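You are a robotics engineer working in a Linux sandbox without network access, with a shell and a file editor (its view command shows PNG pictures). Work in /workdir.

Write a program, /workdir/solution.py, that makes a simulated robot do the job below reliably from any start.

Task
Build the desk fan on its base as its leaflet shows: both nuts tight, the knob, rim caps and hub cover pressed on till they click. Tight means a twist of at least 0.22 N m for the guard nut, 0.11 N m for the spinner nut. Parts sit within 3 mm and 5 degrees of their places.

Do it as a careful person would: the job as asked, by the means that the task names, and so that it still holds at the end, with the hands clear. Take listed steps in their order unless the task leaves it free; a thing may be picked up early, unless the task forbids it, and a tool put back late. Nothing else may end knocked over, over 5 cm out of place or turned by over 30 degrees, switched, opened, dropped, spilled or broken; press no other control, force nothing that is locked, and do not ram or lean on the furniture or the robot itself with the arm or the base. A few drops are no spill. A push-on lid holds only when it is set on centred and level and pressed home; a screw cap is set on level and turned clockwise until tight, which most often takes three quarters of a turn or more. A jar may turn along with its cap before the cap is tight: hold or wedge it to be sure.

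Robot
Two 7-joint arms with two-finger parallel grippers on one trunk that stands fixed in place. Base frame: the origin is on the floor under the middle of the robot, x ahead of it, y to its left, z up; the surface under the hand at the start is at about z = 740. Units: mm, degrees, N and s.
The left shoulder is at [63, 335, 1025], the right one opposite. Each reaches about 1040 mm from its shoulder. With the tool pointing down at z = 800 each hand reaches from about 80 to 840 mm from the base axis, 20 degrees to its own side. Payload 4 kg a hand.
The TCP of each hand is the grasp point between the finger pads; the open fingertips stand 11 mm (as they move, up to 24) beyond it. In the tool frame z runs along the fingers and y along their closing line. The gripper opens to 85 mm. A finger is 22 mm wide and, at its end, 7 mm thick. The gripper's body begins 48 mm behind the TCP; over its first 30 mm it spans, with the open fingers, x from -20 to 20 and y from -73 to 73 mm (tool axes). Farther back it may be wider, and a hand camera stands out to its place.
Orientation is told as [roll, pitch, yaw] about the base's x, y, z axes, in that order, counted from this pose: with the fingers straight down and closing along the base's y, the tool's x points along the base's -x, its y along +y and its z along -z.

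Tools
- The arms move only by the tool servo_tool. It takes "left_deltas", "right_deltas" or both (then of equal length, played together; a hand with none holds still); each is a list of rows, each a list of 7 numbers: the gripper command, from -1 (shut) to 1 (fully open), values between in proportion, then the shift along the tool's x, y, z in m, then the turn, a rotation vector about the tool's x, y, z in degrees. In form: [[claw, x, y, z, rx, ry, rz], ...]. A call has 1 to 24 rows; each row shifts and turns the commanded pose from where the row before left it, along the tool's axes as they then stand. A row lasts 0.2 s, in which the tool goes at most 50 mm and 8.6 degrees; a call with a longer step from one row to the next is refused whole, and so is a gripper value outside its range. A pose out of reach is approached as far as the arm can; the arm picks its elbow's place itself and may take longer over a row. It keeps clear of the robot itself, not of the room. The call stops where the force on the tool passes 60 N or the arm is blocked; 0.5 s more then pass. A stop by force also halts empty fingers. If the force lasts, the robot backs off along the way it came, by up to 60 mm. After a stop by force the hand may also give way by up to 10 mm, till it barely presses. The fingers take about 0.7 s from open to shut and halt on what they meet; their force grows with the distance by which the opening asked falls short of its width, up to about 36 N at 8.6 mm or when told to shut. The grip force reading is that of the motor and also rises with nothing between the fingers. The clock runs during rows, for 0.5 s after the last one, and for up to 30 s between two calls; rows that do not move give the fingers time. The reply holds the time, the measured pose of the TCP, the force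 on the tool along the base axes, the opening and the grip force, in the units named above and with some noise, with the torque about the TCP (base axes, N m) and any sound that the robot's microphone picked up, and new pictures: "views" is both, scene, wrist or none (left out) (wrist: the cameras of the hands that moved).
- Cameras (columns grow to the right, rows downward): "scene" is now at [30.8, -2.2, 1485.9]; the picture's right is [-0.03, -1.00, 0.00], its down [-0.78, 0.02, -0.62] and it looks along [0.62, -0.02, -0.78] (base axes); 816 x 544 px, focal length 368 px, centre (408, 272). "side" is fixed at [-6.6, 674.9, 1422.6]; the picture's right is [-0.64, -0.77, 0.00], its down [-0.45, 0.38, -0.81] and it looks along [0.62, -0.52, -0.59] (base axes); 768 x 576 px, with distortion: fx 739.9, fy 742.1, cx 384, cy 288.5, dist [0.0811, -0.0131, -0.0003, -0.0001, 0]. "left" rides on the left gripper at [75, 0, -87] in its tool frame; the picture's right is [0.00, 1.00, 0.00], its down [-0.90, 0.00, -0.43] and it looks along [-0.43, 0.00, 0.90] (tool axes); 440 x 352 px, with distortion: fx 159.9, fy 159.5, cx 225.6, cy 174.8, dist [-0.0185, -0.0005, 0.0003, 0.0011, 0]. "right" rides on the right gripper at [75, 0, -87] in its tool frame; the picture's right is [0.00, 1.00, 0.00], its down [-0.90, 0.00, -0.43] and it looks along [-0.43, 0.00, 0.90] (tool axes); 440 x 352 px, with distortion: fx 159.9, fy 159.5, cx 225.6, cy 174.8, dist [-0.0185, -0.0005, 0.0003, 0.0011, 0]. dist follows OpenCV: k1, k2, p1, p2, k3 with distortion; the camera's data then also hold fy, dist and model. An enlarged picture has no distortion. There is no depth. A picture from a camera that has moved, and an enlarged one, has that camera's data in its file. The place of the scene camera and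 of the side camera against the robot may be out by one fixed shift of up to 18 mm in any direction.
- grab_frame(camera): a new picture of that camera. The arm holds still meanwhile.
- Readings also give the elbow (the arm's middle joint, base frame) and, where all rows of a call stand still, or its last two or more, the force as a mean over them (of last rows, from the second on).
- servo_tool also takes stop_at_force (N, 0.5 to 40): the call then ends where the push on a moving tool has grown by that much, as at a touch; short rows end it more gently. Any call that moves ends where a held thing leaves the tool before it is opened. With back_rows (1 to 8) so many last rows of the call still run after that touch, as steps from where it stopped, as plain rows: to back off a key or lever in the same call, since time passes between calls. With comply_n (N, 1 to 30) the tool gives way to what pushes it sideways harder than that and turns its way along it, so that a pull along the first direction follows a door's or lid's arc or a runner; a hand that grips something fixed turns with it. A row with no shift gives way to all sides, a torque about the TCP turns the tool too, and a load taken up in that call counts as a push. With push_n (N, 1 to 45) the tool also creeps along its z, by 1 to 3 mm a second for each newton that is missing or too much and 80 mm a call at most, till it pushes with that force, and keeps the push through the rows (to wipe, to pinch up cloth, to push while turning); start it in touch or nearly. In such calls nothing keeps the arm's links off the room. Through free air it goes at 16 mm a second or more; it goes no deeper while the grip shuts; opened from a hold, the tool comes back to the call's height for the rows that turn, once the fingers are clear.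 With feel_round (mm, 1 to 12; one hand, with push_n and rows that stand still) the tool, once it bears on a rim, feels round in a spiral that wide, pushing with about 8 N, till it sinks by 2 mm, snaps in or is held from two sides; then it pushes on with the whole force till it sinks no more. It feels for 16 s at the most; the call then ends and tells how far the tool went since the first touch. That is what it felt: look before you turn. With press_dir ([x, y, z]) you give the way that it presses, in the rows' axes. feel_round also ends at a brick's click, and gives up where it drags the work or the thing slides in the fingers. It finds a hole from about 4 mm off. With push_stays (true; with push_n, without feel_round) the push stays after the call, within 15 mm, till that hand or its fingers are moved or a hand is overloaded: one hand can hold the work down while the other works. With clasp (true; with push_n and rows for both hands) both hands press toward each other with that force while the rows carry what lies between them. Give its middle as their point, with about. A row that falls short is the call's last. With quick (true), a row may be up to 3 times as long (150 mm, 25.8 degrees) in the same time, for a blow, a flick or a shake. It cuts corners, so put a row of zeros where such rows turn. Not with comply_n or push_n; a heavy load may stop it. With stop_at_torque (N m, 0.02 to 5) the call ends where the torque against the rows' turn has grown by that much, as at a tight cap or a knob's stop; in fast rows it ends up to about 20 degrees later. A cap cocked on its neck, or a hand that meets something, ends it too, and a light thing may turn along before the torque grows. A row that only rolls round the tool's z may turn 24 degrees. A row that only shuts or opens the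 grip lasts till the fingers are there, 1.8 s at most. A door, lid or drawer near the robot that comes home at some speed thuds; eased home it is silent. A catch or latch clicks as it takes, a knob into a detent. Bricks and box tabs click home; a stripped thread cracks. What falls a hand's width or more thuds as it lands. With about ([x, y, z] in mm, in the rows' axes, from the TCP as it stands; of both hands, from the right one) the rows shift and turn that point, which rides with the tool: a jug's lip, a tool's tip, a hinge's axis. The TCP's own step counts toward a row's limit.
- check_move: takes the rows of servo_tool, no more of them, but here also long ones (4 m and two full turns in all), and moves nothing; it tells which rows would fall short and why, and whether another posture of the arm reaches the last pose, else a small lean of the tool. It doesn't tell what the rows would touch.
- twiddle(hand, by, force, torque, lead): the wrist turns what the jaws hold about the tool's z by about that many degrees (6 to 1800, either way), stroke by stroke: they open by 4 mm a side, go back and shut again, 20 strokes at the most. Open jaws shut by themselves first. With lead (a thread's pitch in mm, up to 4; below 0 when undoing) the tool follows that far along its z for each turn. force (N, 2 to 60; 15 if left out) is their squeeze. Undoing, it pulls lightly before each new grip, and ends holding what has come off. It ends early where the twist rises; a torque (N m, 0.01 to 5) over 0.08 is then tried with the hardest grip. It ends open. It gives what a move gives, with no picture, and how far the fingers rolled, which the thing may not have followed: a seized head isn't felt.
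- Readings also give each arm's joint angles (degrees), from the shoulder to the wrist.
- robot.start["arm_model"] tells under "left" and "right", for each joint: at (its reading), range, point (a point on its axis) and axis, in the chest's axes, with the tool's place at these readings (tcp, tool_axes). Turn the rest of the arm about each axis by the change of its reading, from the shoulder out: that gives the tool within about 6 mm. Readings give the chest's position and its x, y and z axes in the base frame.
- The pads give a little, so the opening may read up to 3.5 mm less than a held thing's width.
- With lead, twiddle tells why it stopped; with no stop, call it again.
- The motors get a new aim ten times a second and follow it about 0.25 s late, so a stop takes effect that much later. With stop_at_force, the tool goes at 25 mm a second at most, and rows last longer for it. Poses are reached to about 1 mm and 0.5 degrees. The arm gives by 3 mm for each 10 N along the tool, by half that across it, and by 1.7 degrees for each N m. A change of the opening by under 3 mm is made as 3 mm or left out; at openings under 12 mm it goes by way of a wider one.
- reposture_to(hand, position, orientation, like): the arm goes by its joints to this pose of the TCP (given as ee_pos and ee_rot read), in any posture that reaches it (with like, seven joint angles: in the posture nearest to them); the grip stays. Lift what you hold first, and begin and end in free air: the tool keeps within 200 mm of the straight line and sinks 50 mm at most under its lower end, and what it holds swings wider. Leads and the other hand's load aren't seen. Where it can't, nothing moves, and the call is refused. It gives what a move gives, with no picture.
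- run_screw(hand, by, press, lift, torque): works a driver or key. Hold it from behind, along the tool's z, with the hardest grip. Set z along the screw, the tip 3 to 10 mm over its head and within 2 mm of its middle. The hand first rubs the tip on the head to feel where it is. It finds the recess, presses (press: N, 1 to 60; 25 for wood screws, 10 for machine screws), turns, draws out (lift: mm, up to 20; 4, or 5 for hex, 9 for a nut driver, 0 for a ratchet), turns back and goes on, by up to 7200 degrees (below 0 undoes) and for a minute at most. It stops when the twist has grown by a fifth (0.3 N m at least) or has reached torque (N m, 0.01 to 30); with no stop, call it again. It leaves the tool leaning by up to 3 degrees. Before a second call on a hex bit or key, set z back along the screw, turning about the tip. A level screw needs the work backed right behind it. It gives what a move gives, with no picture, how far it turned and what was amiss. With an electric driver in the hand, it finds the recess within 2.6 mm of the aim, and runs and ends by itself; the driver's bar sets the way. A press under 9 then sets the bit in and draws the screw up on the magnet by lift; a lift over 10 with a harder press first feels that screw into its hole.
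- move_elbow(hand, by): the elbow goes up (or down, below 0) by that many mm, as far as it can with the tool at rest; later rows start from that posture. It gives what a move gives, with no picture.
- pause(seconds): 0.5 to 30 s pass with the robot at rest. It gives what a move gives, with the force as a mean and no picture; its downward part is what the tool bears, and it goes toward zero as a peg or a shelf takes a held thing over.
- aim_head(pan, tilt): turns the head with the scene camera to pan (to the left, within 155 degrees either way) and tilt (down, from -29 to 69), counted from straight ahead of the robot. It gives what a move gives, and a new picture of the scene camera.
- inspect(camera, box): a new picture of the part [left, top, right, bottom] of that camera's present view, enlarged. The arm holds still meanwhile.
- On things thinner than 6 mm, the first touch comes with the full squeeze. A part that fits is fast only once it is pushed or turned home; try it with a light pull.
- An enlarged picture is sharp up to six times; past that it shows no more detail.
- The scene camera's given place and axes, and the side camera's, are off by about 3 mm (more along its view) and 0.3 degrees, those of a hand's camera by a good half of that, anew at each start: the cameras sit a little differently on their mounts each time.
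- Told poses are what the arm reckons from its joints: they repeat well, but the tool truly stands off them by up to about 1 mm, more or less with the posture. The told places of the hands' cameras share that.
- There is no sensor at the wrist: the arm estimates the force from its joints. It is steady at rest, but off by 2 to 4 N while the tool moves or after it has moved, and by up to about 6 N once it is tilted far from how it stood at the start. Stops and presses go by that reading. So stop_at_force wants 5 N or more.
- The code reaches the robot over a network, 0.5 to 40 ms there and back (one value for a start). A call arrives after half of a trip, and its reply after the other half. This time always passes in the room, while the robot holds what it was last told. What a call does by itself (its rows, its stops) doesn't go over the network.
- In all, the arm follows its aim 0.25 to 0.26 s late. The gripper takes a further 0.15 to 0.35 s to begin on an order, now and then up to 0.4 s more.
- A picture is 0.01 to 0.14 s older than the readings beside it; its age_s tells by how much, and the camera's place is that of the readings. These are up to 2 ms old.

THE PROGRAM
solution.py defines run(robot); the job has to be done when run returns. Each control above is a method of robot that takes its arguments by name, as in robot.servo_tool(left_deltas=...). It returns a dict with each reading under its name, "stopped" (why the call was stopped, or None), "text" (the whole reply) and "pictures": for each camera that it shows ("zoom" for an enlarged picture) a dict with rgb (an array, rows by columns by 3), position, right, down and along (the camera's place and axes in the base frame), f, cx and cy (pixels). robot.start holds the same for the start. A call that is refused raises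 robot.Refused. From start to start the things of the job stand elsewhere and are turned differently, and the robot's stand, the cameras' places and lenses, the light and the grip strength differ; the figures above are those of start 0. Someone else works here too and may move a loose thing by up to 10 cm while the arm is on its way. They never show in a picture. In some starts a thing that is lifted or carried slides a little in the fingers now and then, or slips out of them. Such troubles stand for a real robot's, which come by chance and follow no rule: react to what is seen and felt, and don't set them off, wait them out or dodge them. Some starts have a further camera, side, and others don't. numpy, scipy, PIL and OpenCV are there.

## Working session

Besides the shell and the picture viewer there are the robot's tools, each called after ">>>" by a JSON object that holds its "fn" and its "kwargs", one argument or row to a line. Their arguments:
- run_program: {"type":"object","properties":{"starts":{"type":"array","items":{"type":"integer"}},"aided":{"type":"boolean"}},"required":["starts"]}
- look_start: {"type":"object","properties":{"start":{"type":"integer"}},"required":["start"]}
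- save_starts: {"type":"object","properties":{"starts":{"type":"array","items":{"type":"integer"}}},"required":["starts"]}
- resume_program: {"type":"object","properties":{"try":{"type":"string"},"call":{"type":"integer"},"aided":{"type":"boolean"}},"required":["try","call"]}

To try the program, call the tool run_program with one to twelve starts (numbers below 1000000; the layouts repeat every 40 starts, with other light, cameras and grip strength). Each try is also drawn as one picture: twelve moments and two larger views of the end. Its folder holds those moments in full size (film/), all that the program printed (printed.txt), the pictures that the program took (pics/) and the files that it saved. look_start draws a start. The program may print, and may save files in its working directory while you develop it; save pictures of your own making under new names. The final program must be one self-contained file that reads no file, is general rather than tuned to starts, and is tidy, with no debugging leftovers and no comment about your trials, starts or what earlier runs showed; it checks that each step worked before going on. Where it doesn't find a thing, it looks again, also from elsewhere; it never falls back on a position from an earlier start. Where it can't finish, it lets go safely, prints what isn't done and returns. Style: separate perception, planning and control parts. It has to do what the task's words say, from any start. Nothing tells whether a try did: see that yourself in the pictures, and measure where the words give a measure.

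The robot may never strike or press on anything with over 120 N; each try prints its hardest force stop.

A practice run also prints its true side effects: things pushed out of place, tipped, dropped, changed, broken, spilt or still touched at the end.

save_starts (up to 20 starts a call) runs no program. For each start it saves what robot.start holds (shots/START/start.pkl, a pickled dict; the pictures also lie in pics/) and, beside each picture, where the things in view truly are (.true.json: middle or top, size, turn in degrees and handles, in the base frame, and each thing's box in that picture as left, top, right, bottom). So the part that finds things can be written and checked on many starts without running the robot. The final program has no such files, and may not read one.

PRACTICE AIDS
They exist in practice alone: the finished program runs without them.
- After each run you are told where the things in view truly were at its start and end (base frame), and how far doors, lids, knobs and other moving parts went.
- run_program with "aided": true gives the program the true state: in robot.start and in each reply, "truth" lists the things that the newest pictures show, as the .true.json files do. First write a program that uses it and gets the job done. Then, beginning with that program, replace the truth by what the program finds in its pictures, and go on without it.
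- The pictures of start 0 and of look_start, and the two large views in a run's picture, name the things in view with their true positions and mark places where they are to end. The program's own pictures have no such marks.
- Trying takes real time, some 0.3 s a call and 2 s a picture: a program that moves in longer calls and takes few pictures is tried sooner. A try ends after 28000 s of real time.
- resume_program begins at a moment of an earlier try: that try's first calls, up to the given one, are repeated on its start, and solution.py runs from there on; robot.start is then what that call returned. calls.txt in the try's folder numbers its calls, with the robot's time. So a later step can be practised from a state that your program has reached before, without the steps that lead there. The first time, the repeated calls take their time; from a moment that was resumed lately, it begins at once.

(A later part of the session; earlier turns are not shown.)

```bash
cd /workdir; cat src/d_fit.py src/e_survey.py src/f_measure.py
```

```text
# ============================================================================
# Perception, fine: fitting a part's outline to the edges in pictures
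# ============================================================================

BLUENESS = np.array([0, 0, 1, 1, -1, 0, 0])      # sign of blue minus red, by tone


def camera_pose(picture):
    u, _, vt = np.linalg.svd(np.stack([picture[k] for k in ("right", "down", "along")], 1))
    return Pose(picture["position"], u @ vt)


class View:
    """An undistorted picture, its camera, and the robot's own parts that stand in it."""

    def __init__(self, picture, mount, gains, screens=()):
        self.picture, self.screens = picture, list(screens)
        self.told = camera_pose(picture)
        self.pose = self.told @ mount
        self.f = picture["f"]
        self.centre = np.array([picture["cx"], picture["cy"]]) - 0.5
        self.rgb = cv2.GaussianBlur(picture["rgb"].astype(np.float32), (0, 0), 0.8)
        self.rgb *= np.float32(gains)
        self.size = np.array(self.rgb.shape[1::-1])
        self.cues = np.dstack([self.rgb.mean(2), self.rgb[..., 2] - self.rgb[..., 0]])

    def project(self, points):
        local = (points - self.pose.p) @ self.pose.R
        return local[..., :2] / np.maximum(local[..., 2:], 1.0) * self.f + self.centre

    def rays(self, pixels):
        flat = (pixels - self.centre) / self.f
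        return unit(np.c_[flat, np.ones(len(flat))] @ self.pose.R.T)

    def shows(self, pixels, margin=0):
        return ((pixels >= margin) & (pixels < self.size - 1 - margin)).all(-1)

    def mm_per_pixel(self, point):
        return max((point - self.pose.p) @ self.pose.R[:, 2], 30.0) / self.f

    def sample(self, image, pixels):
        pixels = pixels.astype(np.float32)
        return cv2.remap(image, pixels[..., 0], pixels[..., 1], cv2.INTER_LINEAR,
                         borderMode=cv2.BORDER_REPLICATE)


class Model:
    """Parts that move as one, as (part, place in the model). Other parts may hide some of it:
    those near it, and those that may be on it and would move with it."""

    def __init__(self, members, near=(), maybe=()):
        self.members, self.near, self.maybe = list(members), list(near), list(maybe)

    @staticmethod
    def of(part, near=()):
        return Model([(part, Pose())], near)


def _visible_edges(view, solids, pose, screens, spacing):
    """Outline points that stand out in a view, their normals in it, and the sign of each step."""
    scale = view.mm_per_pixel(pose.p)
    eye = pose.inverse()(view.pose.p)
    points, outward = [], []
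    for solid in solids:
        if solid.sharp:
            for p, along, out, rounding in solid.outline(eye, scale * spacing):
                across = unit(np.cross(along, p - eye))
                across *= np.where((across * out).sum(1) < 0, -1, 1)[:, None]
                points.append(p + rounding * across)
                outward.append(across)
    points, outward = np.concatenate(points), np.concatenate(outward)
    pixels = view.project(pose(points))
    inside = view.shows(pixels, 3)
    points, outward, pixels = points[inside], outward[inside], pixels[inside]
    normals = unit(view.project(pose(points + 0.1 * outward)) - pixels)

    sides = np.r_[pixels - 1.5 * normals, pixels + max(1.5, 0.7 / scale) * normals]
    depths, tones = first_hit(view.pose.p, view.rays(sides), [(solids, pose)] + screens)
    inner_depth, outer_depth = depths.reshape(2, -1) - np.linalg.norm(points - eye, axis=1)
    inner, outer = tones.reshape(2, -1)
    seen = (np.abs(inner_depth) < 8) & (outer_depth > -2) & (inner != HAND) & (outer != HAND)
    stands_out = (outer_depth > 4) & ((inner != NAVY) | (outer != NAVY))
    keep = seen & ((inner != outer) | stands_out)
    return points[keep], normals[keep], np.sign(BLUENESS[outer] - BLUENESS[inner])[keep]


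class Outline:
    """The edge points of a model that a view should show."""

    def __init__(self, view, model, pose, spacing=4.0):
        placed = [(part, pose @ local) for part, local in model.members + model.maybe] + model.near
        pieces = []
        for index, (part, local) in enumerate(model.members):
            screens = [(other.cover, at) for k, (other, at) in enumerate(placed) if k != index]
            points, normals, sign = _visible_edges(
                view, part.solids, pose @ local, screens + view.screens, spacing)
            pieces.append((local(points), normals, sign))
        self.view = view
        self.points, self.normals, self.sign = map(np.concatenate, zip(*pieces))

    def steps(self, spots, width):
        """The steps in brightness and in blueness across each edge at these pixels."""
        across = width * self.normals[:, None]
        outer = self.view.sample(self.view.cues, spots + across)
        inner = self.view.sample(self.view.cues, spots - across)
        sign = self.sign[:, None]
        change = outer - inner
        step = np.where(sign != 0, sign * change[..., 1], 0.8 * np.abs(change[..., 0]))
        return step, (outer[..., 0] + inner[..., 0]) / 2 + 20

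    def find(self, pose, reach):
        """Offsets to the nearest strong edges along the normals, and their strengths."""
        offsets = np.arange(-reach, reach + 0.01, 0.5)
        pixels = self.view.project(pose(self.points))
        step, level = self.steps(pixels[:, None] + offsets[:, None] * self.normals[:, None], 1.2)
        contrast = step / level.mean(1, keepdims=True)
        best = (contrast * (1 - 0.4 * (offsets / reach) ** 2)).argmax(1)
        best = np.clip(best, 1, len(offsets) - 2)
        a, b, c = (contrast[np.arange(len(best)), best + k] for k in (-1, 0, 1))
        found = (b > 0.045) & (b >= a - 0.02) & (b >= c - 0.02)
        fraction = np.clip(0.5 * (a - c) / np.minimum(a - 2 * b + c, -1e-6), -1, 1)
        return offsets[best] + 0.5 * fraction, np.where(found, np.minimum(b / 0.2, 1), 0)

    def slopes(self, pose):
        """How each edge moves along its normal, in pixels, as its point moves in the room."""
        view = self.view
        local = (pose(self.points) - view.pose.p) @ view.pose.R
        flat = local[:, :2] / local[:, 2:]
        slope = np.c_[self.normals, -(self.normals * flat).sum(1)] * view.f / local[:, 2:]
        return slope @ view.pose.R.T

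    def evidence(self, pose, reach):
        """Offsets and weights of the edges; a view counts as about 30 free points."""
        offsets, strength = self.find(pose, reach)
        weights = strength / (1 + (offsets / (0.4 * reach)) ** 2) ** 2
        return offsets, weights * min(1.0, 30 / max(weights.sum(), 1e-6)) / 0.5 ** 2


def slide_to_fit(view, model, pose, reach, turns=(0.0,)):
    """The best of many level shifts of up to reach, and of the given turns, of a pose."""
    scale = view.mm_per_pixel(pose.p)
    pitch = max(min(2.5 * scale, 2.0), reach / 12)
    steps = pitch * np.arange(-12, 13)
    shifts = np.array([(x, y, 0) for x in steps for y in steps if np.hypot(x, y) <= reach + pitch])
    best_score, best = -1.0, pose
    for angle in turns:
        turned = Pose(pose.p, pose.R @ turn(UP * angle))
        outline = Outline(view, model, turned, spacing=8)
        if len(outline.points) >= 8:
            spots = view.project(turned(outline.points)[:, None] + shifts)
            step, level = outline.steps(spots, max(2.0, 0.7 * pitch / scale))
            scores = np.clip(step / level / 0.4, -0.5, 1).mean(0)
            if scores.max() > best_score:
                best_score, best = scores.max(), turned.shifted(shifts[scores.argmax()])
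    return best


def fit_pose(views, model, pose, spread, reaches=(7, 5, 4, 3, 2.5, 2.5)):
    """Refines a pose; also gives the share of the outline that is found in place.

    spread: how far the pose may be off in x, y, z and about these axes.
    """
    start, stiffness = pose, 1 / np.square(spread)
    for index, reach in enumerate(reaches):
        if index % 2 == 0:
            outlines = [Outline(view, model, pose) for view in views]
            outlines = [outline for outline in outlines if len(outline.points) >= 8]
        if not outlines:
            return start, 0.0
        moved = np.r_[pose.p - start.p, rotvec_of(pose.R @ start.R.T)]
        matrix, vector = np.diag(stiffness), -stiffness * moved
        for outline in outlines:
            offsets, weights = outline.evidence(pose, reach)
            slope = outline.slopes(pose)
            rows = np.c_[slope, np.radians(np.cross(outline.points @ pose.R.T, slope))]
            matrix += rows.T @ (rows * weights[:, None])
            vector += rows.T @ (weights * offsets)
        pose = pose.nudged(np.linalg.solve(matrix, vector))
    offsets, strength = np.concatenate([o.find(pose, 4) for o in outlines], axis=1)
    return pose, float(((np.abs(offsets) < 2) & (strength > 0)).mean())


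def fit_mount(views, model, pose, reaches=(9, 7, 5, 4, 3, 2.5, 2.5)):
    """How a hand's camera truly sits, from views of one upright thing from several sides."""
    stiffness = 1 / np.square([50, 50, 0.1, 0.02, 0.02, 10, 1.5, 1.5, 2.0, 0.15, 0.15, 0.15])
    start, mount = pose, np.zeros(6)
    for reach in reaches:
        moved = np.r_[pose.p - start.p, rotvec_of(pose.R @ start.R.T), mount]
        matrix, vector = np.diag(stiffness), -stiffness * moved
        for view in views:
            view.pose = view.told @ Pose().nudged(mount)
            outline = Outline(view, model, pose)
            if not len(outline.points):
                continue
            offsets, weights = outline.evidence(pose, reach)
            slope, points = outline.slopes(pose), pose(outline.points)
            rows = np.c_[slope, np.radians(np.cross(points - pose.p, slope)), -slope @ view.told.R,
                         -np.radians(np.cross(points - view.pose.p, slope)) @ view.told.R]
            matrix += 0.1 * rows.T @ (rows * weights[:, None])
            vector += 0.1 * rows.T @ (weights * offsets)
        step = np.linalg.solve(matrix, vector)
        pose, mount = pose.nudged(step[:6]), mount + step[6:]
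    return Pose().nudged(mount), pose


# ============================================================================
# Perception, coarse: a plan of the table, and spotting parts on it by their tones
# ============================================================================

FLOOR_Z, TABLE_Z, TRAY_Z, RIM_Z, CLUTTER_Z = 0.0, 740.0, 744.0, 751.0, 1010.0
TABLE_TINT = np.array([1.02, 1.0, 0.905])
CELL = 2.0
PLAN = np.dstack(np.meshgrid(np.arange(160, 1060, CELL), np.arange(-700, 700, CELL), indexing="ij"))


def plan_points(z):
    return np.dstack([PLAN, np.broadcast_to(z, PLAN.shape[:2])])


def plan_cells(points):
    cells = np.round((np.asarray(points)[..., :2] - PLAN[0, 0]) / CELL).astype(int)
    cells = np.clip(cells, 0, np.array(PLAN.shape[:2]) - 1)
    return cells[..., 0], cells[..., 1]


def grown(mask, by):
    """A mask of the plan, wider by so many mm all round; narrower if below 0."""
    if by < 0:
        return ~grown(~mask, -by)
    return cv2.distanceTransform(np.uint8(~mask), cv2.DIST_L2, 5) * CELL <= by


def ramp(values, zero, one):
    return np.clip((values - zero) / (one - zero), 0, 1)


def colour_gains(view, points):
    """Gains that take a camera's colour cast out, from points that are mostly bare table."""
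    pixels = view.project(points)
    pixels = np.round(pixels[view.shows(pixels)]).astype(int)
    if len(pixels) < 100:
        return np.ones(3)
    colours = view.picture["rgb"][pixels[:, 1], pixels[:, 0]].astype(float)
    order = np.argsort(colours.sum(1))
    table = np.median(colours[order[len(order) // 2:len(order) * 4 // 5]], axis=0) + 1
    return TABLE_TINT * table.mean() / table


def level_cut(view, z):
    """The picture laid out on the level z: log brightness, blueness, greenness, and what shows."""
    pixels = view.project(plan_points(z))
    red, green, blue = np.moveaxis(np.log(view.sample(view.rgb, pixels) + 6), 2, 0)
    return (red + green + blue) / 3, blue - red, green - (red + blue) / 2, view.shows(pixels)


def bare_top(light, blue, shown):
    """The largest even, table-coloured stretch."""
    smooth = cv2.GaussianBlur(light, (0, 0), 0.8)
    even = cv2.morphologyEx(smooth, cv2.MORPH_GRADIENT, np.ones((3, 3), np.uint8)) < 0.07
    tinted = np.abs(cv2.GaussianBlur(blue, (0, 0), 2) + 0.12) < 0.09
    labels, count = ndimage.label(grown(even & tinted & shown, -4))
    if not count:
        return shown
    return grown(labels == np.bincount(labels[labels > 0]).argmax(), 6)


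def daylight(light, bare):
    """The brightness that the bare table has, or would have, in each cell."""
    weight = np.float32(bare) + 1e-4
    small = [cv2.GaussianBlur(cv2.resize(m, None, fx=0.1, fy=0.1, interpolation=cv2.INTER_AREA),
                              (0, 0), 4) for m in (light * weight, weight)]
    return cv2.resize(small[0] / small[1], light.shape[::-1])


def _oblong(light, centre, size, angle):
    """The cells of a dark oblong, with its rough sides drawn in onto clear edges."""
    best_score, best = -np.inf, None
    rulers = [np.arange(-side / 2 - 10, side / 2 + 10) for side in size]
    for yaw in angle + np.arange(-4, 4.1, 0.5):
        axes = np.array([heading(yaw)[:2], heading(yaw + 90)[:2]])
        spots = (centre + np.dstack(np.meshgrid(*rulers, indexing="ij")) @ axes - PLAN[0, 0]) / CELL
        patch = cv2.remap(light, np.float32(spots[..., 1]), np.float32(spots[..., 0]),
                          cv2.INTER_LINEAR, borderMode=cv2.BORDER_REPLICATE)
        score, low, high = 0.0, [], []
        for ruler, lines in zip(rulers, (patch, patch.T)):
            rise = np.clip(lines[4:] - lines[:-4], -0.3, 0.3)[:, 30:-30].mean(1)
            rise *= 1 - 0.02 * np.clip(np.abs(ruler[2:-2]) - ruler[-40], 0, None)
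            low.append(ruler[2:52][rise[:50].argmin()])
            high.append(ruler[-52:-2][rise[-50:].argmax()])
            score += rise[-50:].max() - rise[:50].min()
        if score > best_score:
            best_score, best = score, (axes, low, high)
    axes, low, high = best
    local = (PLAN - centre) @ axes.T
    return ((local >= low) & (local <= high)).all(2)


class Table:
    """A plan of the table from an overview: bare top, trays, and the area where parts may lie.

    Between that area and the robot there is free air; on its other sides anything may stand.
    """

    def __init__(self, view):
        light, blue, _, shown = level_cut(view, TABLE_Z)
        self.bare = bare_top(light, blue, shown)
        self.floor = np.full(light.shape, TABLE_Z)
        trays = self._trays(view, daylight(light, self.bare))
        self.floor[grown(trays, 1)] = RIM_Z
        self.floor[grown(trays, -5)] = TRAY_Z
        self.trays = trays
        self.area = ndimage.binary_fill_holes(grown(grown(self.bare | trays, 90), -88))
        self.floor[~self.area] = CLUTTER_Z
        in_front = (np.cumsum(self.area, axis=0) == 0) & self.area.any(0)
        self.floor[in_front & (np.abs(PLAN[..., 1]) < 480)] = FLOOR_Z

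    @staticmethod
    def _trays(view, daylight_level):
        """Dark grey oblongs, taken where both their foot and their rim are dark in the picture."""
        (foot, blue, _, shown), rim = level_cut(view, TABLE_Z), level_cut(view, RIM_Z)[0]
        light = np.maximum(foot, rim) - daylight_level
        dark = shown & (light < -0.25) & (blue > -0.06) & (blue < 0.3)
        labels, count = ndimage.label(grown(grown(dark, -8), 8))
        trays = np.zeros(dark.shape, bool)
        for label in range(1, count + 1):
            spots = np.float32(PLAN[labels == label])
            if len(spots) * CELL ** 2 > 15000:
                centre, size, angle = cv2.minAreaRect(spots)
                if 200 < min(size) and max(size) < 450:
                    trays |= _oblong(light, np.array(centre), size, angle)
        return trays

    def covers(self, other):
        """Whether this plan misses nothing of another, so that it can take its place."""
        return (self.trays.sum() > 0.93 * other.trays.sum()
                and self.area.sum() > 0.93 * other.area.sum())

    def height(self, points):
        return self.floor[plan_cells(points)]

    def ground(self, point):
        """The height at which a thing stands here."""
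        return TRAY_Z if self.trays[plan_cells(point)] else TABLE_Z

    def on_edge(self, part, point):
        """Whether a part here may lie across a tray's rim."""
        under = self.trays[plan_cells(point + [heading(a) * (part.radius - 8) * 0.9
                                               for a in range(0, 360, 20)])]
        return bool(under.any() and not under.all())


class Spotter:
    """Spots parts in one view of the table, by rings of their tones.

    With a relief (the heights of known things, by cell) it spots them on top of those things.
    """

    def __init__(self, view, table, relief=None):
        self.view, self.table, self.cuts = view, table, {}
        self.relief = np.zeros(PLAN.shape[:2]) if relief is None else relief
        light, blue, _, shown = level_cut(view, TABLE_Z)
        self.daylight = daylight(light, bare_top(light, blue, shown & table.area))

    def tone(self, tone, z):
        """How surely the picture shows this tone at the height z over each cell."""
        if z not in self.cuts:
            self.cuts[z] = level_cut(self.view, np.maximum(self.relief, TRAY_Z) + z)
        light, blue, green, shown = self.cuts[z]
        light = light - self.daylight
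        if tone == ORANGE:
            return shown * ramp(blue, -0.35, -0.65)
        if tone == WHITE:
            return shown * ramp(light, -0.05, 0.15) * ramp(np.abs(blue), 0.4, 0.25) \
                * np.maximum(ramp(blue, -0.11, -0.07), ramp(light, 0.12, 0.25))
        cold = shown * ramp(blue, 0.15, 0.4)
        if tone == NAVY:
            return cold * ramp(green, 0.04, -0.03)
        return cold * ramp(green, -0.01, 0.05) * ramp(light, -0.75, -0.5)

    def scores(self, part):
        score = np.float32(self.table.area & (PLAN[..., 0] < 900))
        for tone, z, inner, outer, worst, best in part.marks:
            steps = CELL * np.arange(-(outer // CELL), outer // CELL + 1)
            distance = np.hypot(*np.meshgrid(steps, steps))
            ring = np.float32((distance >= inner) & (distance <= outer))
            share = cv2.filter2D(np.float32(self.tone(tone, z)), -1, ring / ring.sum())
            score = score * ramp(share, worst, best) * (1 + 0.1 * np.sign(best - worst) * share)
        return score

    def _is_new(self, part, point, known):
        """Whether no known thing hides a part at a point, or is what shows there in its tone."""
        eye, top = self.view.pose.p, point + UP * part.marks[0][1]
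        sight = unit(top - eye)[None]
        depth, _ = first_hit(eye, sight, [(p.cover, at) for p, at in known] + self.view.screens)
        _, tone = first_hit(eye, sight, [(p.solids, at) for p, at in known])
        clear_for = np.linalg.norm(top - eye) if point[2] > RIM_Z else np.inf
        return depth[0] >= clear_for and tone[0] != part.tone

    def spot(self, part, known, count, ruled_out=()):
        """Up to count places where the part seems to stand, best first, beside the known things."""
        score, found = self.scores(part), []
        for point in ruled_out:
            score[np.linalg.norm(PLAN - point[:2], axis=2) < 14] = 0
        for _ in range(count + 12):
            cell = np.unravel_index(score.argmax(), score.shape)
            if score[cell] < 0.3 or len(found) == count:
                break
            point = np.r_[PLAN[cell], max(self.table.ground(PLAN[cell]), self.relief[cell])]
            if self._is_new(part, point, known):
                found.append(Pose(point))
            score[np.linalg.norm(PLAN - PLAN[cell], axis=2) < min(1.8 * part.radius, 60)] = 0
        return found


# ============================================================================
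# Perception, measuring: where a part stands, how it is held, how it is seated
# ============================================================================

LEVEL = (4, 4, 0.05, 0.02, 0.02, 4)
SLIDING = (4, 4, 0.05, 0.02, 0.02, 0.02)
SINKING = (0.05, 0.05, 4, 0.02, 0.02, 0.02)
UPRIGHT = (4, 4, 4, 0.02, 0.02, 0.02)
FREE = (4, 4, 4, 5, 5, 4)
ENOUGH = 0.48                                    # of an outline, to take a part as found
SURELY = 0.6                                     # of it, to take a part as fitted
CLEARLY = 0.08                                   # more of it, to prefer a less likely pose
SOCKET_DARK = 0.2


def turns_of(part, within):
    """The turns to try for a part whose yaw is known within so many degrees."""
    within = min(within, part.period / 2)
    return np.linspace(-within, within, 2 * int(np.ceil(within / 4)) + 1)


def locate(view, model, pose, reach, turns=(0.0,), spread=LEVEL):
    """A level model within reach of a pose, and the share of its outline that is found."""
    pose = slide_to_fit(view, model, pose, reach, turns)
    if reach > 12:
        pose = slide_to_fit(view, model, pose, reach / 5, (-2, 0, 2) if len(turns) > 1 else turns)
    return fit_pose([view], model, pose, spread)


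def locate_base(view, pose):
    """The bare base, turned any way, near a spot."""
    model = Model.of(BASE)
    pose = slide_to_fit(view, model, pose, 8, range(0, 360, 5))
    return max((locate(view, model, Pose.level(pose.p, pose.yaw + turned), 8, turns_of(BASE, 8))
                for turned in (0, 180)), key=lambda fit: fit[1])


def locate_turned(view, model, pose):
    """A model that may have turned any way about its own upright axis."""
    def score(yaw):
        turned = Pose.level(pose.p, yaw)
        outline = Outline(view, model, turned, spacing=8)
        if not len(outline.points):
            return 0.0
        offsets, strength = outline.find(turned, 5)
        return (strength * (np.abs(offsets) < 4)).mean()

    yaw = max(pose.yaw + np.arange(0, 360, 3), key=score)
    unturned, support = fit_pose([view], model, pose, LEVEL)
    return max((unturned, support + CLEARLY),
               *(locate(view, model, Pose.level(pose.p, yaw + quarter), 3, (-2, -1, 0, 1, 2))
                 for quarter in range(0, 360, 90)), key=lambda fit: fit[1])


def socket_darkness(view, plug, end):
    """How much darker a plug's end face is inside its socket's edge than outside, as a log."""
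    ring = _ring(1, 0.2)[0]
    inner, outer = (view.sample(view.cues, view.project(end(ring * radius))[None])[0, :, 0]
                    for radius in (plug.socket - 1.5, plug.socket + 2))
    return float(np.log((outer + 6) / (inner + 6)).mean())


def locate_leaning(view, model, pose, radius):
    """A small round part near a level pose that leans on something with one side."""
    fits = []
    for angle, direction in itertools.product((12, 24), range(0, 360, 45)):
        foot = pose.p + UP * radius * np.sin(np.radians(angle))
        start = slide_to_fit(view, model, Pose(foot, turn(heading(direction) * angle)), 10)
        fits.append(fit_pose([view], model, start, (4, 4, 1, 5, 5, 0.02)))
    return max(fits, key=lambda fit: fit[1])


def locate_loose(view, part, pose, near):
    """A part near a pose on its ground: the part in the stance that it has, its pose, its support.

    A lying plug keeps the way round that it had, unless one of its ends is in plain sight.
    """
    plug = part.upright
    model = Model.of(plug, near)
    standing, support = locate(view, model, pose, 18, turns_of(plug, 45))
    lying, lying_support = pose, 0.0
    if plug.socket:
        lying, lying_support = locate(view, Model.of(plug.lying, near), pose, 18, range(-90, 90, 6))
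    if max(support, lying_support) < SURELY and plug.radius < 30 and pose.tilt < 1:
        leaning, leaning_support = locate_leaning(view, model, standing, plug.radius)
        if leaning_support > SURELY + CLEARLY:
            standing, support = leaning, leaning_support
    if lying_support < support + CLEARLY:
        top = standing @ Pose(UP * plug.height)
        inverted = plug.socket and socket_darkness(view, plug, top) > SOCKET_DARK
        return plug.inverted if inverted else plug, standing, support
    for way in (lying, lying @ Pose(R=turn(UP * 180))):
        end = way @ Pose((plug.height / 2, 0, plug.radius), turn([0, 90, 0]))
        if unit(view.pose.p - end.p) @ end.R[:, 2] > 0.25:
            is_open = any(socket_darkness(view, plug, end @ Pose(UP * out)) > SOCKET_DARK
                          for out in (-1.25, -0.5, 0.25))
            return plug.lying, way @ Pose(R=turn(UP * (0 if is_open else 180))), lying_support
    return plug.lying, lying, lying_support


def locate_held(view, part, pose, near):
    """A part in the fingers. It counts as slid along them only where that shows clearly."""
    model = Model.of(part, near)
    firm, support = locate(view, model, pose, 8, turns_of(part, 8))
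    slid, slid_support = fit_pose([view], model, firm, FREE if part.period else UPRIGHT)
    moved = np.abs(part.bounds(slid, 0) - part.bounds(firm, 0))[:, 2].max()
    gain = slid_support - support - (CLEARLY if part.period else 0)
    if moved > 2.1 and moved * (1 + 8 * gain) > 2.4:
        return slid, slid_support
    return firm, support


def locate_seated(view, part, low, high, near):
    """A part on its seat, between two poses."""
    model = Model.of(part, near)
    if part.period:
        pose, _ = locate(view, model, low, 5, turns_of(part, 6))
        return fit_pose([view], model, pose, FREE)
    starts = [low.shifted(UP * dz) for dz in np.arange(0, high.p[2] - low.p[2] + 1.5, 1.5)]
    pose, _ = max((fit_pose([view], model, start, SINKING) for start in starts),
                  key=lambda fit: fit[1])
    return fit_pose([view], model, pose, SLIDING)
```

```bash
cd /workdir; cat src/g_plan.py
```

```text
# ============================================================================
# Planning: the leaflet's steps, what stands where, and how the hands take things
# ============================================================================

REST_Z, TRAVEL_Z, HOVER_Z = 1090.0, 985.0, 840.0
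FINGER_ROOM = 11.0
FLATTEST_LEAN = 70.0
CRAMPED = 300.0                                  # the wrist keeps this far from the shoulder
CROWDED = 20.0                                   # the cost of a hand that touches something


class Step:
    """One part onto its host. Heights are those of the part's foot over the table: where it
    meets the fan, where it has surely entered, where it comes to rest, and where it is once
    pressed or screwed home."""

    def __init__(self, part, host, mouth, sunk, rest, home=None, at=(0, 0, 0), torque=None):
        self.part, self.host, self.at, self.torque = part, host, np.array(at, float), torque
        self.mouth, self.sunk, self.rest, self.home = mouth, sunk, rest, home or rest
        self.clicks = home is not None and torque is None


LEAFLET = [
    Step(KNOB, BASE, 40, 35, 29, home=28.3, at=SPINDLE),
    Step(REAR_GUARD, BASE, 157, 102, 100.2),
    Step(GUARD_NUT, BASE, 157, 113.5, 110, home=104.2, torque=0.45),
    Step(PROPELLER, BASE, 157, 131, 121),
    Step(SPINNER, BASE, 157, 154.9, 153, home=147, torque=0.22),
    Step(DOME, REAR_GUARD, 163, 146, 136.2),
    *[Step(RIM_CAP, REAR_GUARD, 152, 147.5, 143, home=142.2, at=heading(a) * PEG_CIRCLE)
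      for a in PEG_ANGLES],
    Step(HUB_COVER, DOME, 183, 177, 171.3, home=170.3),
]


class Thing:
    """A part and where it is."""

    def __init__(self, part, pose):
        self.part, self.pose = part, pose


class World:
    """The table, the loose things on it, and the fan with the parts that it has so far."""

    def __init__(self):
        self.table, self.fan = None, None
        self.built, self.loose = [(BASE, Pose())], []
        self.mirages = []                        # where a closer look did not find a part

    def fan_parts(self):
        return [(part, self.fan @ local) for part, local in self.built]

    def plate(self, margin):
        """Points on the table round the base's plate."""
        corners = [np.r_[corner, 0] + heading(a) * (30 + margin)
                   for corner in PLATE_CORNERS for a in range(0, 360, 30)]
        sides = [(x, side * (61.5 + margin), 0) for x in (0, 31, 62) for side in (1, -1)]
        return self.fan(corners + sides)

    def fan_bounds(self, margin):
        """Points round the fan, to frame a picture."""
        return np.concatenate([self.plate(margin), self.fan([[0, 0, BASE.height + margin]]),
                               *(part.bounds(pose, margin) for part, pose in self.fan_parts()[1:])])

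    def parts(self, but=None):
        return self.fan_parts() + [(t.part, t.pose) for t in self.loose if t is not but]

    def loose_ones(self, part):
        return [thing for thing in self.loose if thing.part.upright is part]

    def stands_level(self, thing):
        part, pose = thing.part, thing.pose
        return not (part.fallen or pose.tilt > 3 or pose.p[2] > RIM_Z
                    or self.table.on_edge(part, pose.p))

    def is_wedged(self, thing):
        """A plug that stands level across a tray's rim is caught on it."""
        part, pose = thing.part, thing.pose
        return bool(part.socket) and pose.tilt < 3 and self.table.on_edge(part, pose.p)

    def seat(self, step, height):
        """The pose of a step's part, at this height over the table."""
        host = self.fan @ next(local for part, local in self.built if part is step.host)
        return Pose.level(np.r_[host(step.at)[:2], TABLE_Z + height], host.yaw + bearing(step.at))

    def heights(self, points, parts):
        """The top of whatever stands on the table at these points."""
        heights = self.table.height(points)
        for part, pose in parts:
            near = np.linalg.norm(points[:, :2] - pose.p[:2], axis=1) < part.radius + 5
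            if near.any():
                eye = pose.p + 1e5 * UP
                rays = unit(points[near] - eye)
                tops = eye[2] + first_hit(eye, rays, [(part.cover, pose)])[0] * rays[:, 2]
                heights[near] = np.maximum(heights[near], tops)
        return heights

    def relief(self):
        """The heights of the known parts by cell of the plan, without their thin pieces."""
        points = plan_points(TABLE_Z)
        heights = self.heights(points.reshape(-1, 3), self.parts()).reshape(points.shape[:2])
        heights = ndimage.grey_opening(heights, 5)
        return np.where((RIM_Z < heights) & (heights < CLUTTER_Z), heights, 0)


def hand_hull(width, margin):
    """Points under each piece of a hand that opens round something so wide, in the tool frame."""
    tip, half = fingertip(width), width / 2
    back = half + FINGER_ROOM / 2
    sheets = [(-38, 38, -38, 38, -75), (58, 102, -20, 20, -75), (30, 78, -47, 47, -138),
              (-46, 46, -46, 46, -170), (-50, 50, -50, 50, -240), (-60, 60, -60, 60, -310),
              (-20, 20, -back - 42, back + 42, tip - 52)]
    for reach, thick, z in ((11, 7, tip), (14, 15, tip - 18), (15, 27, tip - 34)):
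        sheets += [(-reach, reach, half + margin, back + thick, z),
                   (-reach, reach, -back - thick, -half - margin, z)]
    return np.array([[(x, y, z + (0.5 if z == tip else margin))
                      for x in np.linspace(x0 - margin, x1 + margin, 7)
                      for y in np.linspace(y0 - margin, y1 + margin, 7)]
                     for x0, x1, y0, y1, z in sheets])


def crowding(world, parts, tools, width):
    """For each tool pose, a cost that grows as the hand comes near other things."""
    costs = np.zeros(len(tools))
    for margin, weight in ((0, CROWDED), (3, 4), (9, 1)):
        hull = hand_hull(width, margin)
        points = np.array([tool(hull) for tool in tools])
        hits = (world.heights(points.reshape(-1, 3), parts).reshape(points.shape[:3])
                > points[..., 2])
        costs += weight * (hits.any(2) + 2 * hits.mean(2)).sum(1)
    return costs


class Reach:
    """Where an arm can put its tool, from the robot's model of it."""

    def __init__(self, model, chest):
        joints = np.array(model["point"])
        self.shoulder = chest + joints[1]
        self.length = np.linalg.norm(joints[[3, 5]] - joints[[1, 3]], axis=1).sum() - 19
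        self.hand = np.linalg.norm(model["tcp"] - joints[5])

    def outward(self, point):
        return unit((point - self.shoulder) * [1, 1, 0])

    def distance(self, point):
        return float(np.linalg.norm((point - self.shoulder)[:2]))

    def shortfall(self, tool):
        """How much nearer to the shoulder the wrist would have to be."""
        wrist = tool([0, 0, -self.hand])
        level = np.sqrt(max(self.length ** 2 - (wrist - self.shoulder)[2] ** 2, 0))
        return max(self.distance(wrist) - level, 0.0)

    def awkwardness(self, tool):
        """How far the wrist is out of reach, or too near to the shoulder."""
        nearness = np.linalg.norm(tool([0, 0, -self.hand]) - self.shoulder)
        return self.shortfall(tool) + max(CRAMPED - nearness, 0)

    def drawn_in(self, tool):
        return tool.shifted(-self.outward(tool.p) * self.shortfall(tool))

    def over(self, point, z, roll=0.0, yaw=None):
        """Fingers down over a point, at a yaw or this far from the middle of the wrist's range."""
        yaw = bearing(self.outward(point)) + 180 + roll if yaw is None else yaw
        return self.drawn_in(tool_pose([*point[:2], z], yaw))

    def above(self, tool, z):
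        """The pose at another height. A hand that lies almost level points down there."""
        if tool.tilt < 190 - FLATTEST_LEAN:
            return self.over(tool.p, z, yaw=yaw_and_tilt(tool)[0])
        return self.drawn_in(Pose([*tool.p[:2], z], tool.R))

    def elbow_up(self, point):
        """Roughly the first six joints' angles with the elbow on top and the tool over a point."""
        return [-bearing(self.outward(point)), 15.0, 0.0, 90.0, 0.0, 75.0]

    def leant(self, tool, pivot):
        """The pose, with the wrist leant toward the shoulder about a pivot till it is in reach."""
        axis = np.cross(self.outward(tool.p), UP)
        for angle in np.arange(0, 30.1, 1.0):
            swing = turn(axis * angle)
            leant = Pose(pivot + swing @ (tool.p - pivot) + UP * 0.2 * angle, swing @ tool.R)
            if not self.shortfall(leant):
                break
        return leant

    def strain(self, tool):
        """A cost for a pose out of reach, or near the end of the last joint's range."""
        roll = abs(wrap(bearing(tool.R[:, 0]) - bearing(self.outward(tool.p))))
        return 5 * self.awkwardness(tool) + roll / 120 + max(roll - 135, 0) ** 2 / 40


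def _best_grip(world, reach, thing, offset, leans):
    """Of the grips with this offset and these leans, the best and its cost."""
    part, pose = thing.part, thing.pose
    holds = part.holds or [Pose.level((0, 0, 0), yaw) for yaw in range(0, 360, 10)]
    over_rim = RIM_Z + 1.5 - pose.p[2]
    tips = [part.tips] + ([over_rim] if part.tips < over_rim < part.height - 3 else [])
    tools, costs = [], []
    for height, hold, lean in itertools.product(tips, holds, leans):
        slope = np.sin(np.radians(lean))
        between = pose(hold.p + UP * (height + 11 * abs(slope) - offset * slope))
        tool = tool_pose(between, pose.yaw + hold.yaw, lean)
        tool = reach.leant(tool @ Pose((offset, 0, -fingertip(part.width))), between)
        askew = abs(tool.R[:, 1] @ pose.R[:, 2]) * max(part.width, 30)
        sag = 3 * abs(tool.R[:, 0] @ pose.R[:, 0]) * (part is BASE)
        wrong_end = abs(hold.yaw) / 30 * (part is part.upright.lying)
        tools.append(tool)
        costs.append(reach.strain(tool) + 3 * askew + 40 * (1 + tool.R[2, 2]) + sag + wrong_end
                     + height - part.tips)
    others = [(other, at) for other, at in world.parts(but=thing)
              if other is not BASE or part is not BASE]
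    costs += crowding(world, others, tools, part.width)
    return tools[costs.argmin()], costs.min()


def plan_grip(world, reach, thing, offset=0.0):
    """The tool pose that takes a thing best; its middle lies offset from the pads' middle.

    A fallen plug is taken so that the hand can lean far over with it. The hand also leans
    to get at a plug that stands close to something tall.
    """
    part = thing.part
    lean = -15 if part is part.upright.inverted else 0
    grips = [_best_grip(world, reach, thing, 5.5 if part.fallen else offset, [lean])]
    if part.upright.socket and grips[0][1] > 2 * CROWDED:
        grips.append(_best_grip(world, reach, thing, 0.0, [-35, -20, 20, 35]))
    return min(grips, key=lambda grip: grip[1])[0]


def expected_grasp(tool, thing):
    """A thing's pose in the tool's frame, once the pads have centred and squared it."""
    part, grasp = thing.part, tool.inverse() @ thing.pose
    axis = unit(grasp.R[:, 2] * [1, 0, 1])
    along = grasp.R[:, 0] if part.period else np.array([-1.0, 0.0, 0.0])
    across = unit(np.cross(axis, along))
    foot = grasp.p if part.holds else grasp.p * [1, 0, 1]
    return Pose(foot, np.stack([np.cross(across, axis), across, axis], 1))


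def plan_placing(world, reach, part, grasp, seat, lift=25.0):
    """The turn of a seat at which a held part goes onto it best, and the cost of that."""
    seats = [seat @ Pose.level((0, 0, 0), yaw) for yaw in np.arange(0, 360, part.period or 15)]
    tools = [turned @ grasp.inverse() for turned in seats]
    costs = crowding(world, world.parts(), tools, part.width)
    costs += [reach.strain(tool.shifted(UP * lift)) + reach.distance(tool.p) / 200
              for tool in tools]
    return seat.inverse() @ seats[costs.argmin()], costs.min()


def plan_offset(world, reach, step):
    """A rim cap is held at that edge of the pads which will face the fan."""
    if step.part is not RIM_CAP:
        return 0.0
    height = step.part.tips + fingertip(step.part.width)
    seat = world.seat(step, step.rest)
    return min((4.5, -4.5), key=lambda offset: plan_placing(
        world, reach, step.part, Pose((-offset, 0, height), FINGERS_DOWN), seat)[1])


def plan_lookout(reach, part, grasp, tool, coming_from):
    """A pose high over the seat from which the held part leaves the fan in sight."""
    high = Pose([*tool.p[:2], TRAVEL_Z], tool.R)
    if part.radius < 30:
        return reach.drawn_in(high)
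    sides = (np.sign(grasp.p[1]),) if part.holds else (1, -1)
    aside = [high @ Pose((-30, side * (part.radius + 30), 0)) for side in sides]
    return reach.drawn_in(min(aside, key=lambda pose: np.linalg.norm(pose.p - coming_from)
                              + 10 * reach.awkwardness(pose)))


def plan_press_way(world, reach, step):
    """Down, leant against the arm's own give and toward the shaft, so the fan does not rock."""
    seat = world.seat(step, 0).p
    inward = (world.fan.p - seat) / PEG_CIRCLE * (step.part is RIM_CAP)
    return -UP - 0.1 * reach.outward(seat) + 0.1 * inward


def clear_spots(world, reach, part, near, distances):
    """Places with flat room for a part and a hand, at such distances from the shoulder.

    Those nearest to a point come first.
    """
    ring = np.array([heading(a) * share for a in range(0, 360, 20) for share in (0.4, 0.7, 1)])
    spots = np.array([(x, y, TABLE_Z) for x in range(280, 760, 20) for y in range(-560, 561, 20)])
    around = (spots[:, None] + ring * (part.radius + 35)).reshape(-1, 3)
    heights = world.heights(around, world.parts()).reshape(len(spots), -1)
    away = np.array([reach.distance(spot) for spot in spots])
    costs = (100 * np.ptp(heights, axis=1) + 100 * np.abs(heights[:, 0] - TABLE_Z - 2)
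             + 10 * np.abs(away - np.clip(away, *distances))
             + 10 * np.clip(210 - np.linalg.norm(spots - world.fan.p, axis=1), 0, None)
             + np.linalg.norm((spots - near)[:, :2], axis=1))
    return [np.r_[spot[:2], world.table.ground(spot)] for spot in spots[np.argsort(costs)[:60]]]


def plan_righting(world, reach, part, grasp, near):
    """A tool pose that sets a fallen plug down a quarter turn nearer to upright, and the thing
    that it is then. None where the grasp or the room does not allow that."""
    plug = part.upright
    stance, top = (plug, -grasp.R[:, 0]) if part is plug.lying else (plug.lying, -grasp.R[:, 2])
    lean = np.degrees(np.arctan2(top[0], -top[2])) % 360 - 90 * stance.fallen
    if lean > FLATTEST_LEAN + 26:
        return None
    from_middle = Pose(-grasp(UP * part.height / 2))
    spots = [Pose.level(spot, bearing(reach.outward(spot)) + 180)
             for spot in clear_spots(world, reach, part, near, (540, 680))]
    tools = [tool_pose(spot(UP * stance.height / 2), spot.yaw, min(lean, FLATTEST_LEAN))
             @ from_middle for spot in spots]
    costs = crowding(world, world.parts(), [tool.shifted(UP * 6) for tool in tools], part.width)
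    best = np.argmin(costs + np.arange(len(costs)) / 10)
    return (tools[best], Thing(stance, spots[best])) if costs[best] < 2 * CROWDED else None


def plan_setting_down(world, reach, part, grasp, near):
    """A tool pose that sets a held part down in the clear, and the thing that it is then."""
    righting = part.fallen and plan_righting(world, reach, part, grasp, near)
    if righting:
        return righting
    spot = Pose(clear_spots(world, reach, part, near, (320, 640))[0])
    if part is part.upright.lying:
        across = bearing(reach.outward(spot.p)) + 90
        spot = Pose.level(spot.p, across)
    else:
        spot = spot @ plan_placing(world, reach, part, grasp, spot)[0]
    return spot @ grasp.inverse(), Thing(part, spot)


def plan_base_shift(world, reaches):
    """A shift over free table that brings the base well within the reach of both hands."""
    snug, roomy, wide = (world.plate(margin) for margin in (3, 8, 25))
    loose = [(thing.part, thing.pose) for thing in world.loose]
    shifts = [np.array([x, y, 0.0]) for x in range(0, -330, -10) for y in range(-100, 101, 10)]

    def cost(shift):
        shaft = world.fan.p + shift
        way = np.concatenate([snug + share * shift for share in np.linspace(0.1, 1, 10)])
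        on_the_way = world.heights(way, loose)
        return (30 * ((on_the_way > TABLE_Z) & (on_the_way < CLUTTER_Z)).sum()
                + 200 * (world.heights(roomy + shift, loose) != TABLE_Z).sum()
                + 20 * (~world.table.area[plan_cells(wide + shift)]).sum()
                + sum(2 * max(reach.distance(shaft) - 580, 0) for reach in reaches)
                + sum(2 * max(190 - np.linalg.norm((pose.p - shaft)[:2]), 0) for _, pose in loose)
                + 0.1 * np.linalg.norm(shift) + 10 * shift.any())

    return min(shifts, key=cost)


def _best_rest(world, reach, rests, work):
    """The tool pose whose shut fingertips bear best on a spot, clear of the other hand.

    rests: the choices as (spot, yaw, lean, roll, cost). work: the other hand works over this point.
    """
    tools = [tool_pose(spot, yaw, lean) @ Pose((0, 0, -fingertip(0)), turn(UP * roll))
             for spot, yaw, lean, roll, _ in rests]
    costs = crowding(world, world.parts(), [tool.shifted(UP * 14) for tool in tools], 0)
    hull = hand_hull(0, 0).reshape(-1, 3)
    for index, tool in enumerate(tools):
        off = tool(hull) - work
        swept = (np.linalg.norm(off[:, :2], axis=1) < 125) & (off[:, 2] > 0)
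        costs[index] += 5 * reach.awkwardness(tool) + swept.sum() + rests[index][-1]
    return tools[costs.argmin()]


def plan_steadying(world, reach):
    """A leant pose that bears on the base's plate, under the guard."""
    side = np.sign(world.fan.inverse()(reach.shoulder)[1])
    spot = world.fan([100, side * 41, 28.2])
    rests = [(spot, world.fan.yaw + side * (90 - swing), lean, roll,
              abs(roll) / 60 + abs(swing - 15) / 30)
             for swing in range(-15, 46, 15) for lean in (40, 50) for roll in (0, 60, -60, 90, -90)]
    return _best_rest(world, reach, rests, world.fan.p + UP * 160)


def plan_tray_hold(world, reach, thing):
    """A leant pose that bears on the floor of the tray on whose rim a thing sits."""
    labels = ndimage.label(grown(world.table.trays, -45))[0][::12, ::12]
    spots, labels = plan_points(TRAY_Z)[::12, ::12][labels > 0], labels[labels > 0]
    away = np.linalg.norm(spots - thing.pose.p, axis=1)
    same_tray = labels == labels[away.argmin()]
    rests = [(spot, bearing(reach.outward(spot)) + 180, lean, 0, abs(distance - 180) / 30)
             for spot, distance in zip(spots[same_tray], away[same_tray]) for lean in (15, 35)]
    return _best_rest(world, reach, rests, thing.pose.p)
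```

```bash
cd /workdir; cat src/h_control.py
```

```text
# ============================================================================
# Control: the robot's tools behind a small interface
# ============================================================================

ROW_SHIFT, ROW_TURN, ROW_ROLL, MAX_ROWS = 45.0, 8.0, 22.0, 24
GENTLY = 12.0                                    # mm a row, near things
STROKE_ROWS = 11
STROKE_FEED = STROKE_ROWS * ROW_ROLL / 360       # the threads have a pitch of 1 mm
TOUCH = 7.0


class Trouble(Exception):
    """A step did not go as it should."""


def row_motion(row):
    """The motion that a row asks for. The robot takes rows to 0.1 mm and 0.01 degrees."""
    return Pose(1000 * np.array(row[1:4]), turn(row[4:]))


class Link:
    """The robot with its newest readings, and the count of the clicks that it has heard."""

    def __init__(self, robot):
        self.robot, self.reading, self.clicks = robot, dict(robot.start), 0

    def call(self, tool, **arguments):
        try:
            reply = getattr(self.robot, tool)(**arguments)
        except self.robot.Refused as refusal:
            raise Trouble(f"{tool} was refused: {refusal}") from None
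        self.reading.update(reply)
        self.clicks += any(word in str(reply.get("heard")) for word in ("snap", "click"))
        return reply


class Camera:
    """One camera: takes enlarged pictures of places in the room."""

    def __init__(self, link, name):
        self.link, self.name = link, name
        self.whole = link.robot.start["pictures"][name]
        self.mount, self.gains = Pose(), np.ones(3)

    def pose(self):
        return camera_pose(self.whole)

    def screens(self):
        return []

    def view(self, picture):
        return View(picture, self.mount, self.gains, self.screens())

    def look(self, points=None):
        """A view that just holds these points, or all that the camera sees."""
        size = np.array(self.whole["rgb"].shape[1::-1])
        low, high = np.zeros(2), size.astype(float)
        if points is not None:
            local = (self.pose() @ self.mount).inverse()(points)
            pixels = (local[:, :2] / np.maximum(local[:, 2:], 10) * self.whole["f"]
                      + [self.whole["cx"], self.whole["cy"]])
            pixels = np.clip(pixels, 0, size)
            span = size * np.clip((np.ptp(pixels, axis=0) / size).max(), 1 / 6, 1)
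            low = np.clip((pixels.min(0) + pixels.max(0) - span) / 2, 0, size - span)
            high = low + span
        box = [int(round(v)) for v in (*low, *high)]
        return self.view(self.link.call("inspect", camera=self.name, box=box)["pictures"]["zoom"])


class HeadCamera(Camera):

    def aim(self, pan, tilt):
        self.whole = self.link.call("aim_head", pan=pan, tilt=tilt)["pictures"]["scene"]


class HandCamera(Camera):

    def __init__(self, link, arm):
        super().__init__(link, arm.side)
        self.arm = arm
        self.in_tool = arm.pose.inverse() @ camera_pose(self.whole)

    def pose(self):
        return self.arm.pose @ self.in_tool

    def screens(self):
        return [(hand_solids(self.arm.opening), self.arm.pose)]


class Arm:
    """One arm: straight moves of its tool, its gripper, and its camera."""

    def __init__(self, link, side):
        self.link, self.side = link, side
        model = link.robot.start["arm_model"][side]
        self.reach = Reach(model, np.array(link.reading["chest position"]))
        self.wrist_sense = -np.sign(np.dot(model["axis"][6], model["tool_axes"][2]))
        self.claw, self.aim = 1.0, self.pose
        self.held, self.grasp = None, None
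        self.camera = HandCamera(link, self)

    def read(self, name):
        return np.array(self.link.reading[f"{self.side}_{name}"], float)

    @property
    def pose(self):
        attitude = Rotation.from_euler("xyz", self.read("ee_rot"), degrees=True).as_matrix()
        return Pose(self.read("ee_pos"), attitude @ FINGERS_DOWN)

    @property
    def opening(self):
        return float(self.read("gripper_width"))

    @property
    def push(self):
        return float(self.read("wrist_force")[2])

    @property
    def wrist(self):
        """The last joint's angle, counted the way the tool's yaw is."""
        return float(self.wrist_sense * self.read("joint angles")[6])

    @property
    def lean(self):
        return 180 - self.aim.tilt

    @property
    def swivel(self):
        """How far the elbow has swung from the top."""
        joints = self.read("joint angles")
        return abs(joints[2]) if joints[1] > 0 else 180.0

    @property
    def is_gripping(self):
        """Whether something keeps the fingers wider than they were told."""
        return self.opening > (self.claw + 1) * 42.5 + 2.0

    def holds(self, part):
        return abs(self.opening - part.width) < 2.0

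    def _yaw_change(self, target):
        """The way round to the target's yaw that keeps the last joint within its range."""
        change = wrap(yaw_and_tilt(target)[0] - yaw_and_tilt(self.aim)[0])
        outward = self.reach.outward
        swing = wrap(bearing(outward(target.p)) - bearing(outward(self.aim.p)))
        if abs(change) < 10 and abs(swing) < 10:
            return change
        return min((change - 360, change, change + 360), key=lambda c: abs(self.wrist + c - swing))

    def rows_to(self, target, step=ROW_SHIFT):
        start = self.aim
        (yaw, tilt), (_, end_tilt) = yaw_and_tilt(start), yaw_and_tilt(target)
        change = self._yaw_change(target)
        count = int(np.ceil(max(np.linalg.norm(target.p - start.p) / step, 1e-3,
                                (abs(change) + np.linalg.norm(end_tilt - tilt)) / ROW_TURN)))
        rows, before = [], start
        for share in np.arange(1, count + 1) / count:
            pose = Pose(start.p + share * (target.p - start.p),
                        turn(tilt + share * (end_tilt - tilt)) @ turn(UP * (yaw + share * change))
                        @ FINGERS_DOWN)
            change_in_tool = before.inverse() @ pose
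            rows.append([self.claw, *np.round(change_in_tool.p / 1000, 4),
                         *np.round(rotvec_of(change_in_tool.R), 2)])
            before = before @ row_motion(rows[-1])
        return rows

    def play(self, rows, **options):
        """Runs rows; gives the reason for a stop, or None."""
        for first in range(0, len(rows), MAX_ROWS):
            batch = [[float(v) for v in row] for row in rows[first:first + MAX_ROWS]]
            reply = self.link.call("servo_tool", **{f"{self.side}_deltas": batch}, **options)
            if reply["stopped"]:
                self.aim = self.pose
                return reply["stopped"]
            for row in batch:
                self.aim = self.aim @ row_motion(row)
        return None

    def still(self, count=1):
        return [[self.claw, 0, 0, 0, 0, 0, 0]] * count

    def move(self, target, step=ROW_SHIFT):
        """A move through free air that has to arrive, with whatever the hand holds.

        Each arrival also draws the aim toward the reading, so that the two do not drift apart.
        """
        for _ in range(3):
            stopped = self.play(self.rows_to(target, step) + self.still())
            if stopped:
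                raise Trouble(f"the {self.side} arm was stopped: {stopped}")
            if self.held and not self.is_gripping:
                raise Trouble(f"the {self.held.name} has left the fingers")
            miss = np.r_[self.pose.p - target.p, rotvec_of(self.pose.R @ target.R.T)]
            arrived = np.linalg.norm(miss[:3]) < 1.6 and np.linalg.norm(miss[3:]) < 1.0
            self.aim = self.aim.nudged(miss * (0.4 if arrived else 0.9))
            if arrived:
                return
        if np.linalg.norm(miss[:3]) > 4 or np.linalg.norm(miss[3:]) > 2:
            raise Trouble(f"the {self.side} arm does not reach {target.p.round()}")

    def rise(self, z=TRAVEL_Z, step=ROW_SHIFT):
        if self.aim.p[2] < z - 1:
            self.move(self.reach.above(self.aim, z), step)

    def is_over(self, target):
        return (np.linalg.norm((target.p - self.aim.p)[:2]) < 20
                and abs(self._yaw_change(target)) < 15)

    def travel(self, target):
        """Up, across over everything on the table, and down to the target."""
        if not self.is_over(target):
            self.rise()
            if self.swivel > 80 and self.lean < 2:
                self.right_elbow()
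            if target.p[2] < TRAVEL_Z - 1:
                self.move(self.reach.above(target, TRAVEL_Z))
        self.move(target, GENTLY if target.p[2] < TRAVEL_Z - 1 else ROW_SHIFT)

    def right_elbow(self):
        """High up, brings the elbow back on top: swung far round, it limits the reach."""
        self.rise(REST_Z)
        like = self.reach.elbow_up(self.aim.p) + [float(self.read("joint angles")[6])]
        try:
            self.link.call("reposture_to", hand=self.side, position=self.read("ee_pos").tolist(),
                           orientation=self.read("ee_rot").tolist(), like=like)
        except Trouble:
            self.link.call("move_elbow", hand=self.side, by=200)
        self.aim = self.pose

    def park(self):
        rest = self.reach.over(np.array([400, 480 * np.sign(self.reach.shoulder[1]), 0]), REST_Z)
        if np.linalg.norm(self.aim.p - rest.p) > 5:
            self.travel(rest)
            if self.swivel > 25:
                self.right_elbow()

    def feel(self, target, force=TOUCH, step=4.0):
        """Moves toward the target till something is touched; tells whether it was."""
        return self.play(self.rows_to(target, step), stop_at_force=force) is not None

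    def lower(self, target, forces, low_enough, step=4.0):
        """Feels down to the target. Stopped above a height, it goes on with the next force."""
        for force in forces:
            touched = self.feel(target, force, step)
            if not touched or self.pose.p[2] < low_enough:
                break
        return touched

    def is_caught(self):
        """Eases off and pulls lightly: tells whether the held part is fast on something."""
        self.play(self.rows_to(self.pose.shifted(UP * 2.5), 2.5) + self.still())
        start = self.aim
        if not self.feel(start.shifted(UP * 10), 6, step=1.5):
            return False
        self.play(self.rows_to(start, 2.5))
        return True

    def _push_down(self, rows, force, **options):
        self.play(self.still(rows), push_n=force, press_dir=(-UP @ self.aim.R).tolist(), **options)
        self.aim = self.pose

    def bear_down(self, force):
        """Pushes straight down, and keeps that up while the other hand works."""
        self._push_down(8, force, push_stays=True)

    def feel_round(self):
        """With the held part on the brink of its seat, feels round till it sinks."""
        self._push_down(2, 8, feel_round=3)

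    def set_opening(self, opening):
        """The opening that the fingers take with the next rows."""
        self.claw = float(np.clip(opening / 42.5 - 1, -1, 1))

    def grip(self, opening):
        self.set_opening(opening)
        self.play(self.still())

    def let_go(self, part):
        self.held = None
        self.grip(part.width + FINGER_ROOM)

    def stroke_yaw(self):
        """The yaw from which a stroke stays in the middle of the last joint's range."""
        return yaw_and_tilt(self.aim)[0] + STROKE_ROWS * ROW_ROLL / 2 - self.wrist

    def stroke(self, width, feed):
        """A light grip turns a nut clockwise and follows it down; the open jaws turn back."""
        sinks = np.diff(np.round(np.linspace(0, feed, STROKE_ROWS + 1) / 1000, 4))
        self.set_opening(width - 3)
        rows = self.still() + [[self.claw, 0, 0, sink, 0, 0, ROW_ROLL] for sink in sinks]
        self.set_opening(width + FINGER_ROOM)
        rows += self.still() + [[self.claw, 0, 0, 0, 0, 0, -ROW_ROLL]] * STROKE_ROWS
        stopped = self.play(rows)
        if stopped:
            raise Trouble(f"the {self.side} arm was stopped: {stopped}")

    def twiddle(self, by, torque):
        """Turns a nut on with the wrist's own strokes; tells whether it came to a stop."""
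        reply = self.link.call("twiddle", hand=self.side, by=by, torque=torque, lead=1.0)
        self.aim = self.pose
        self.set_opening(self.opening)
        return bool(reply["stopped"])
```

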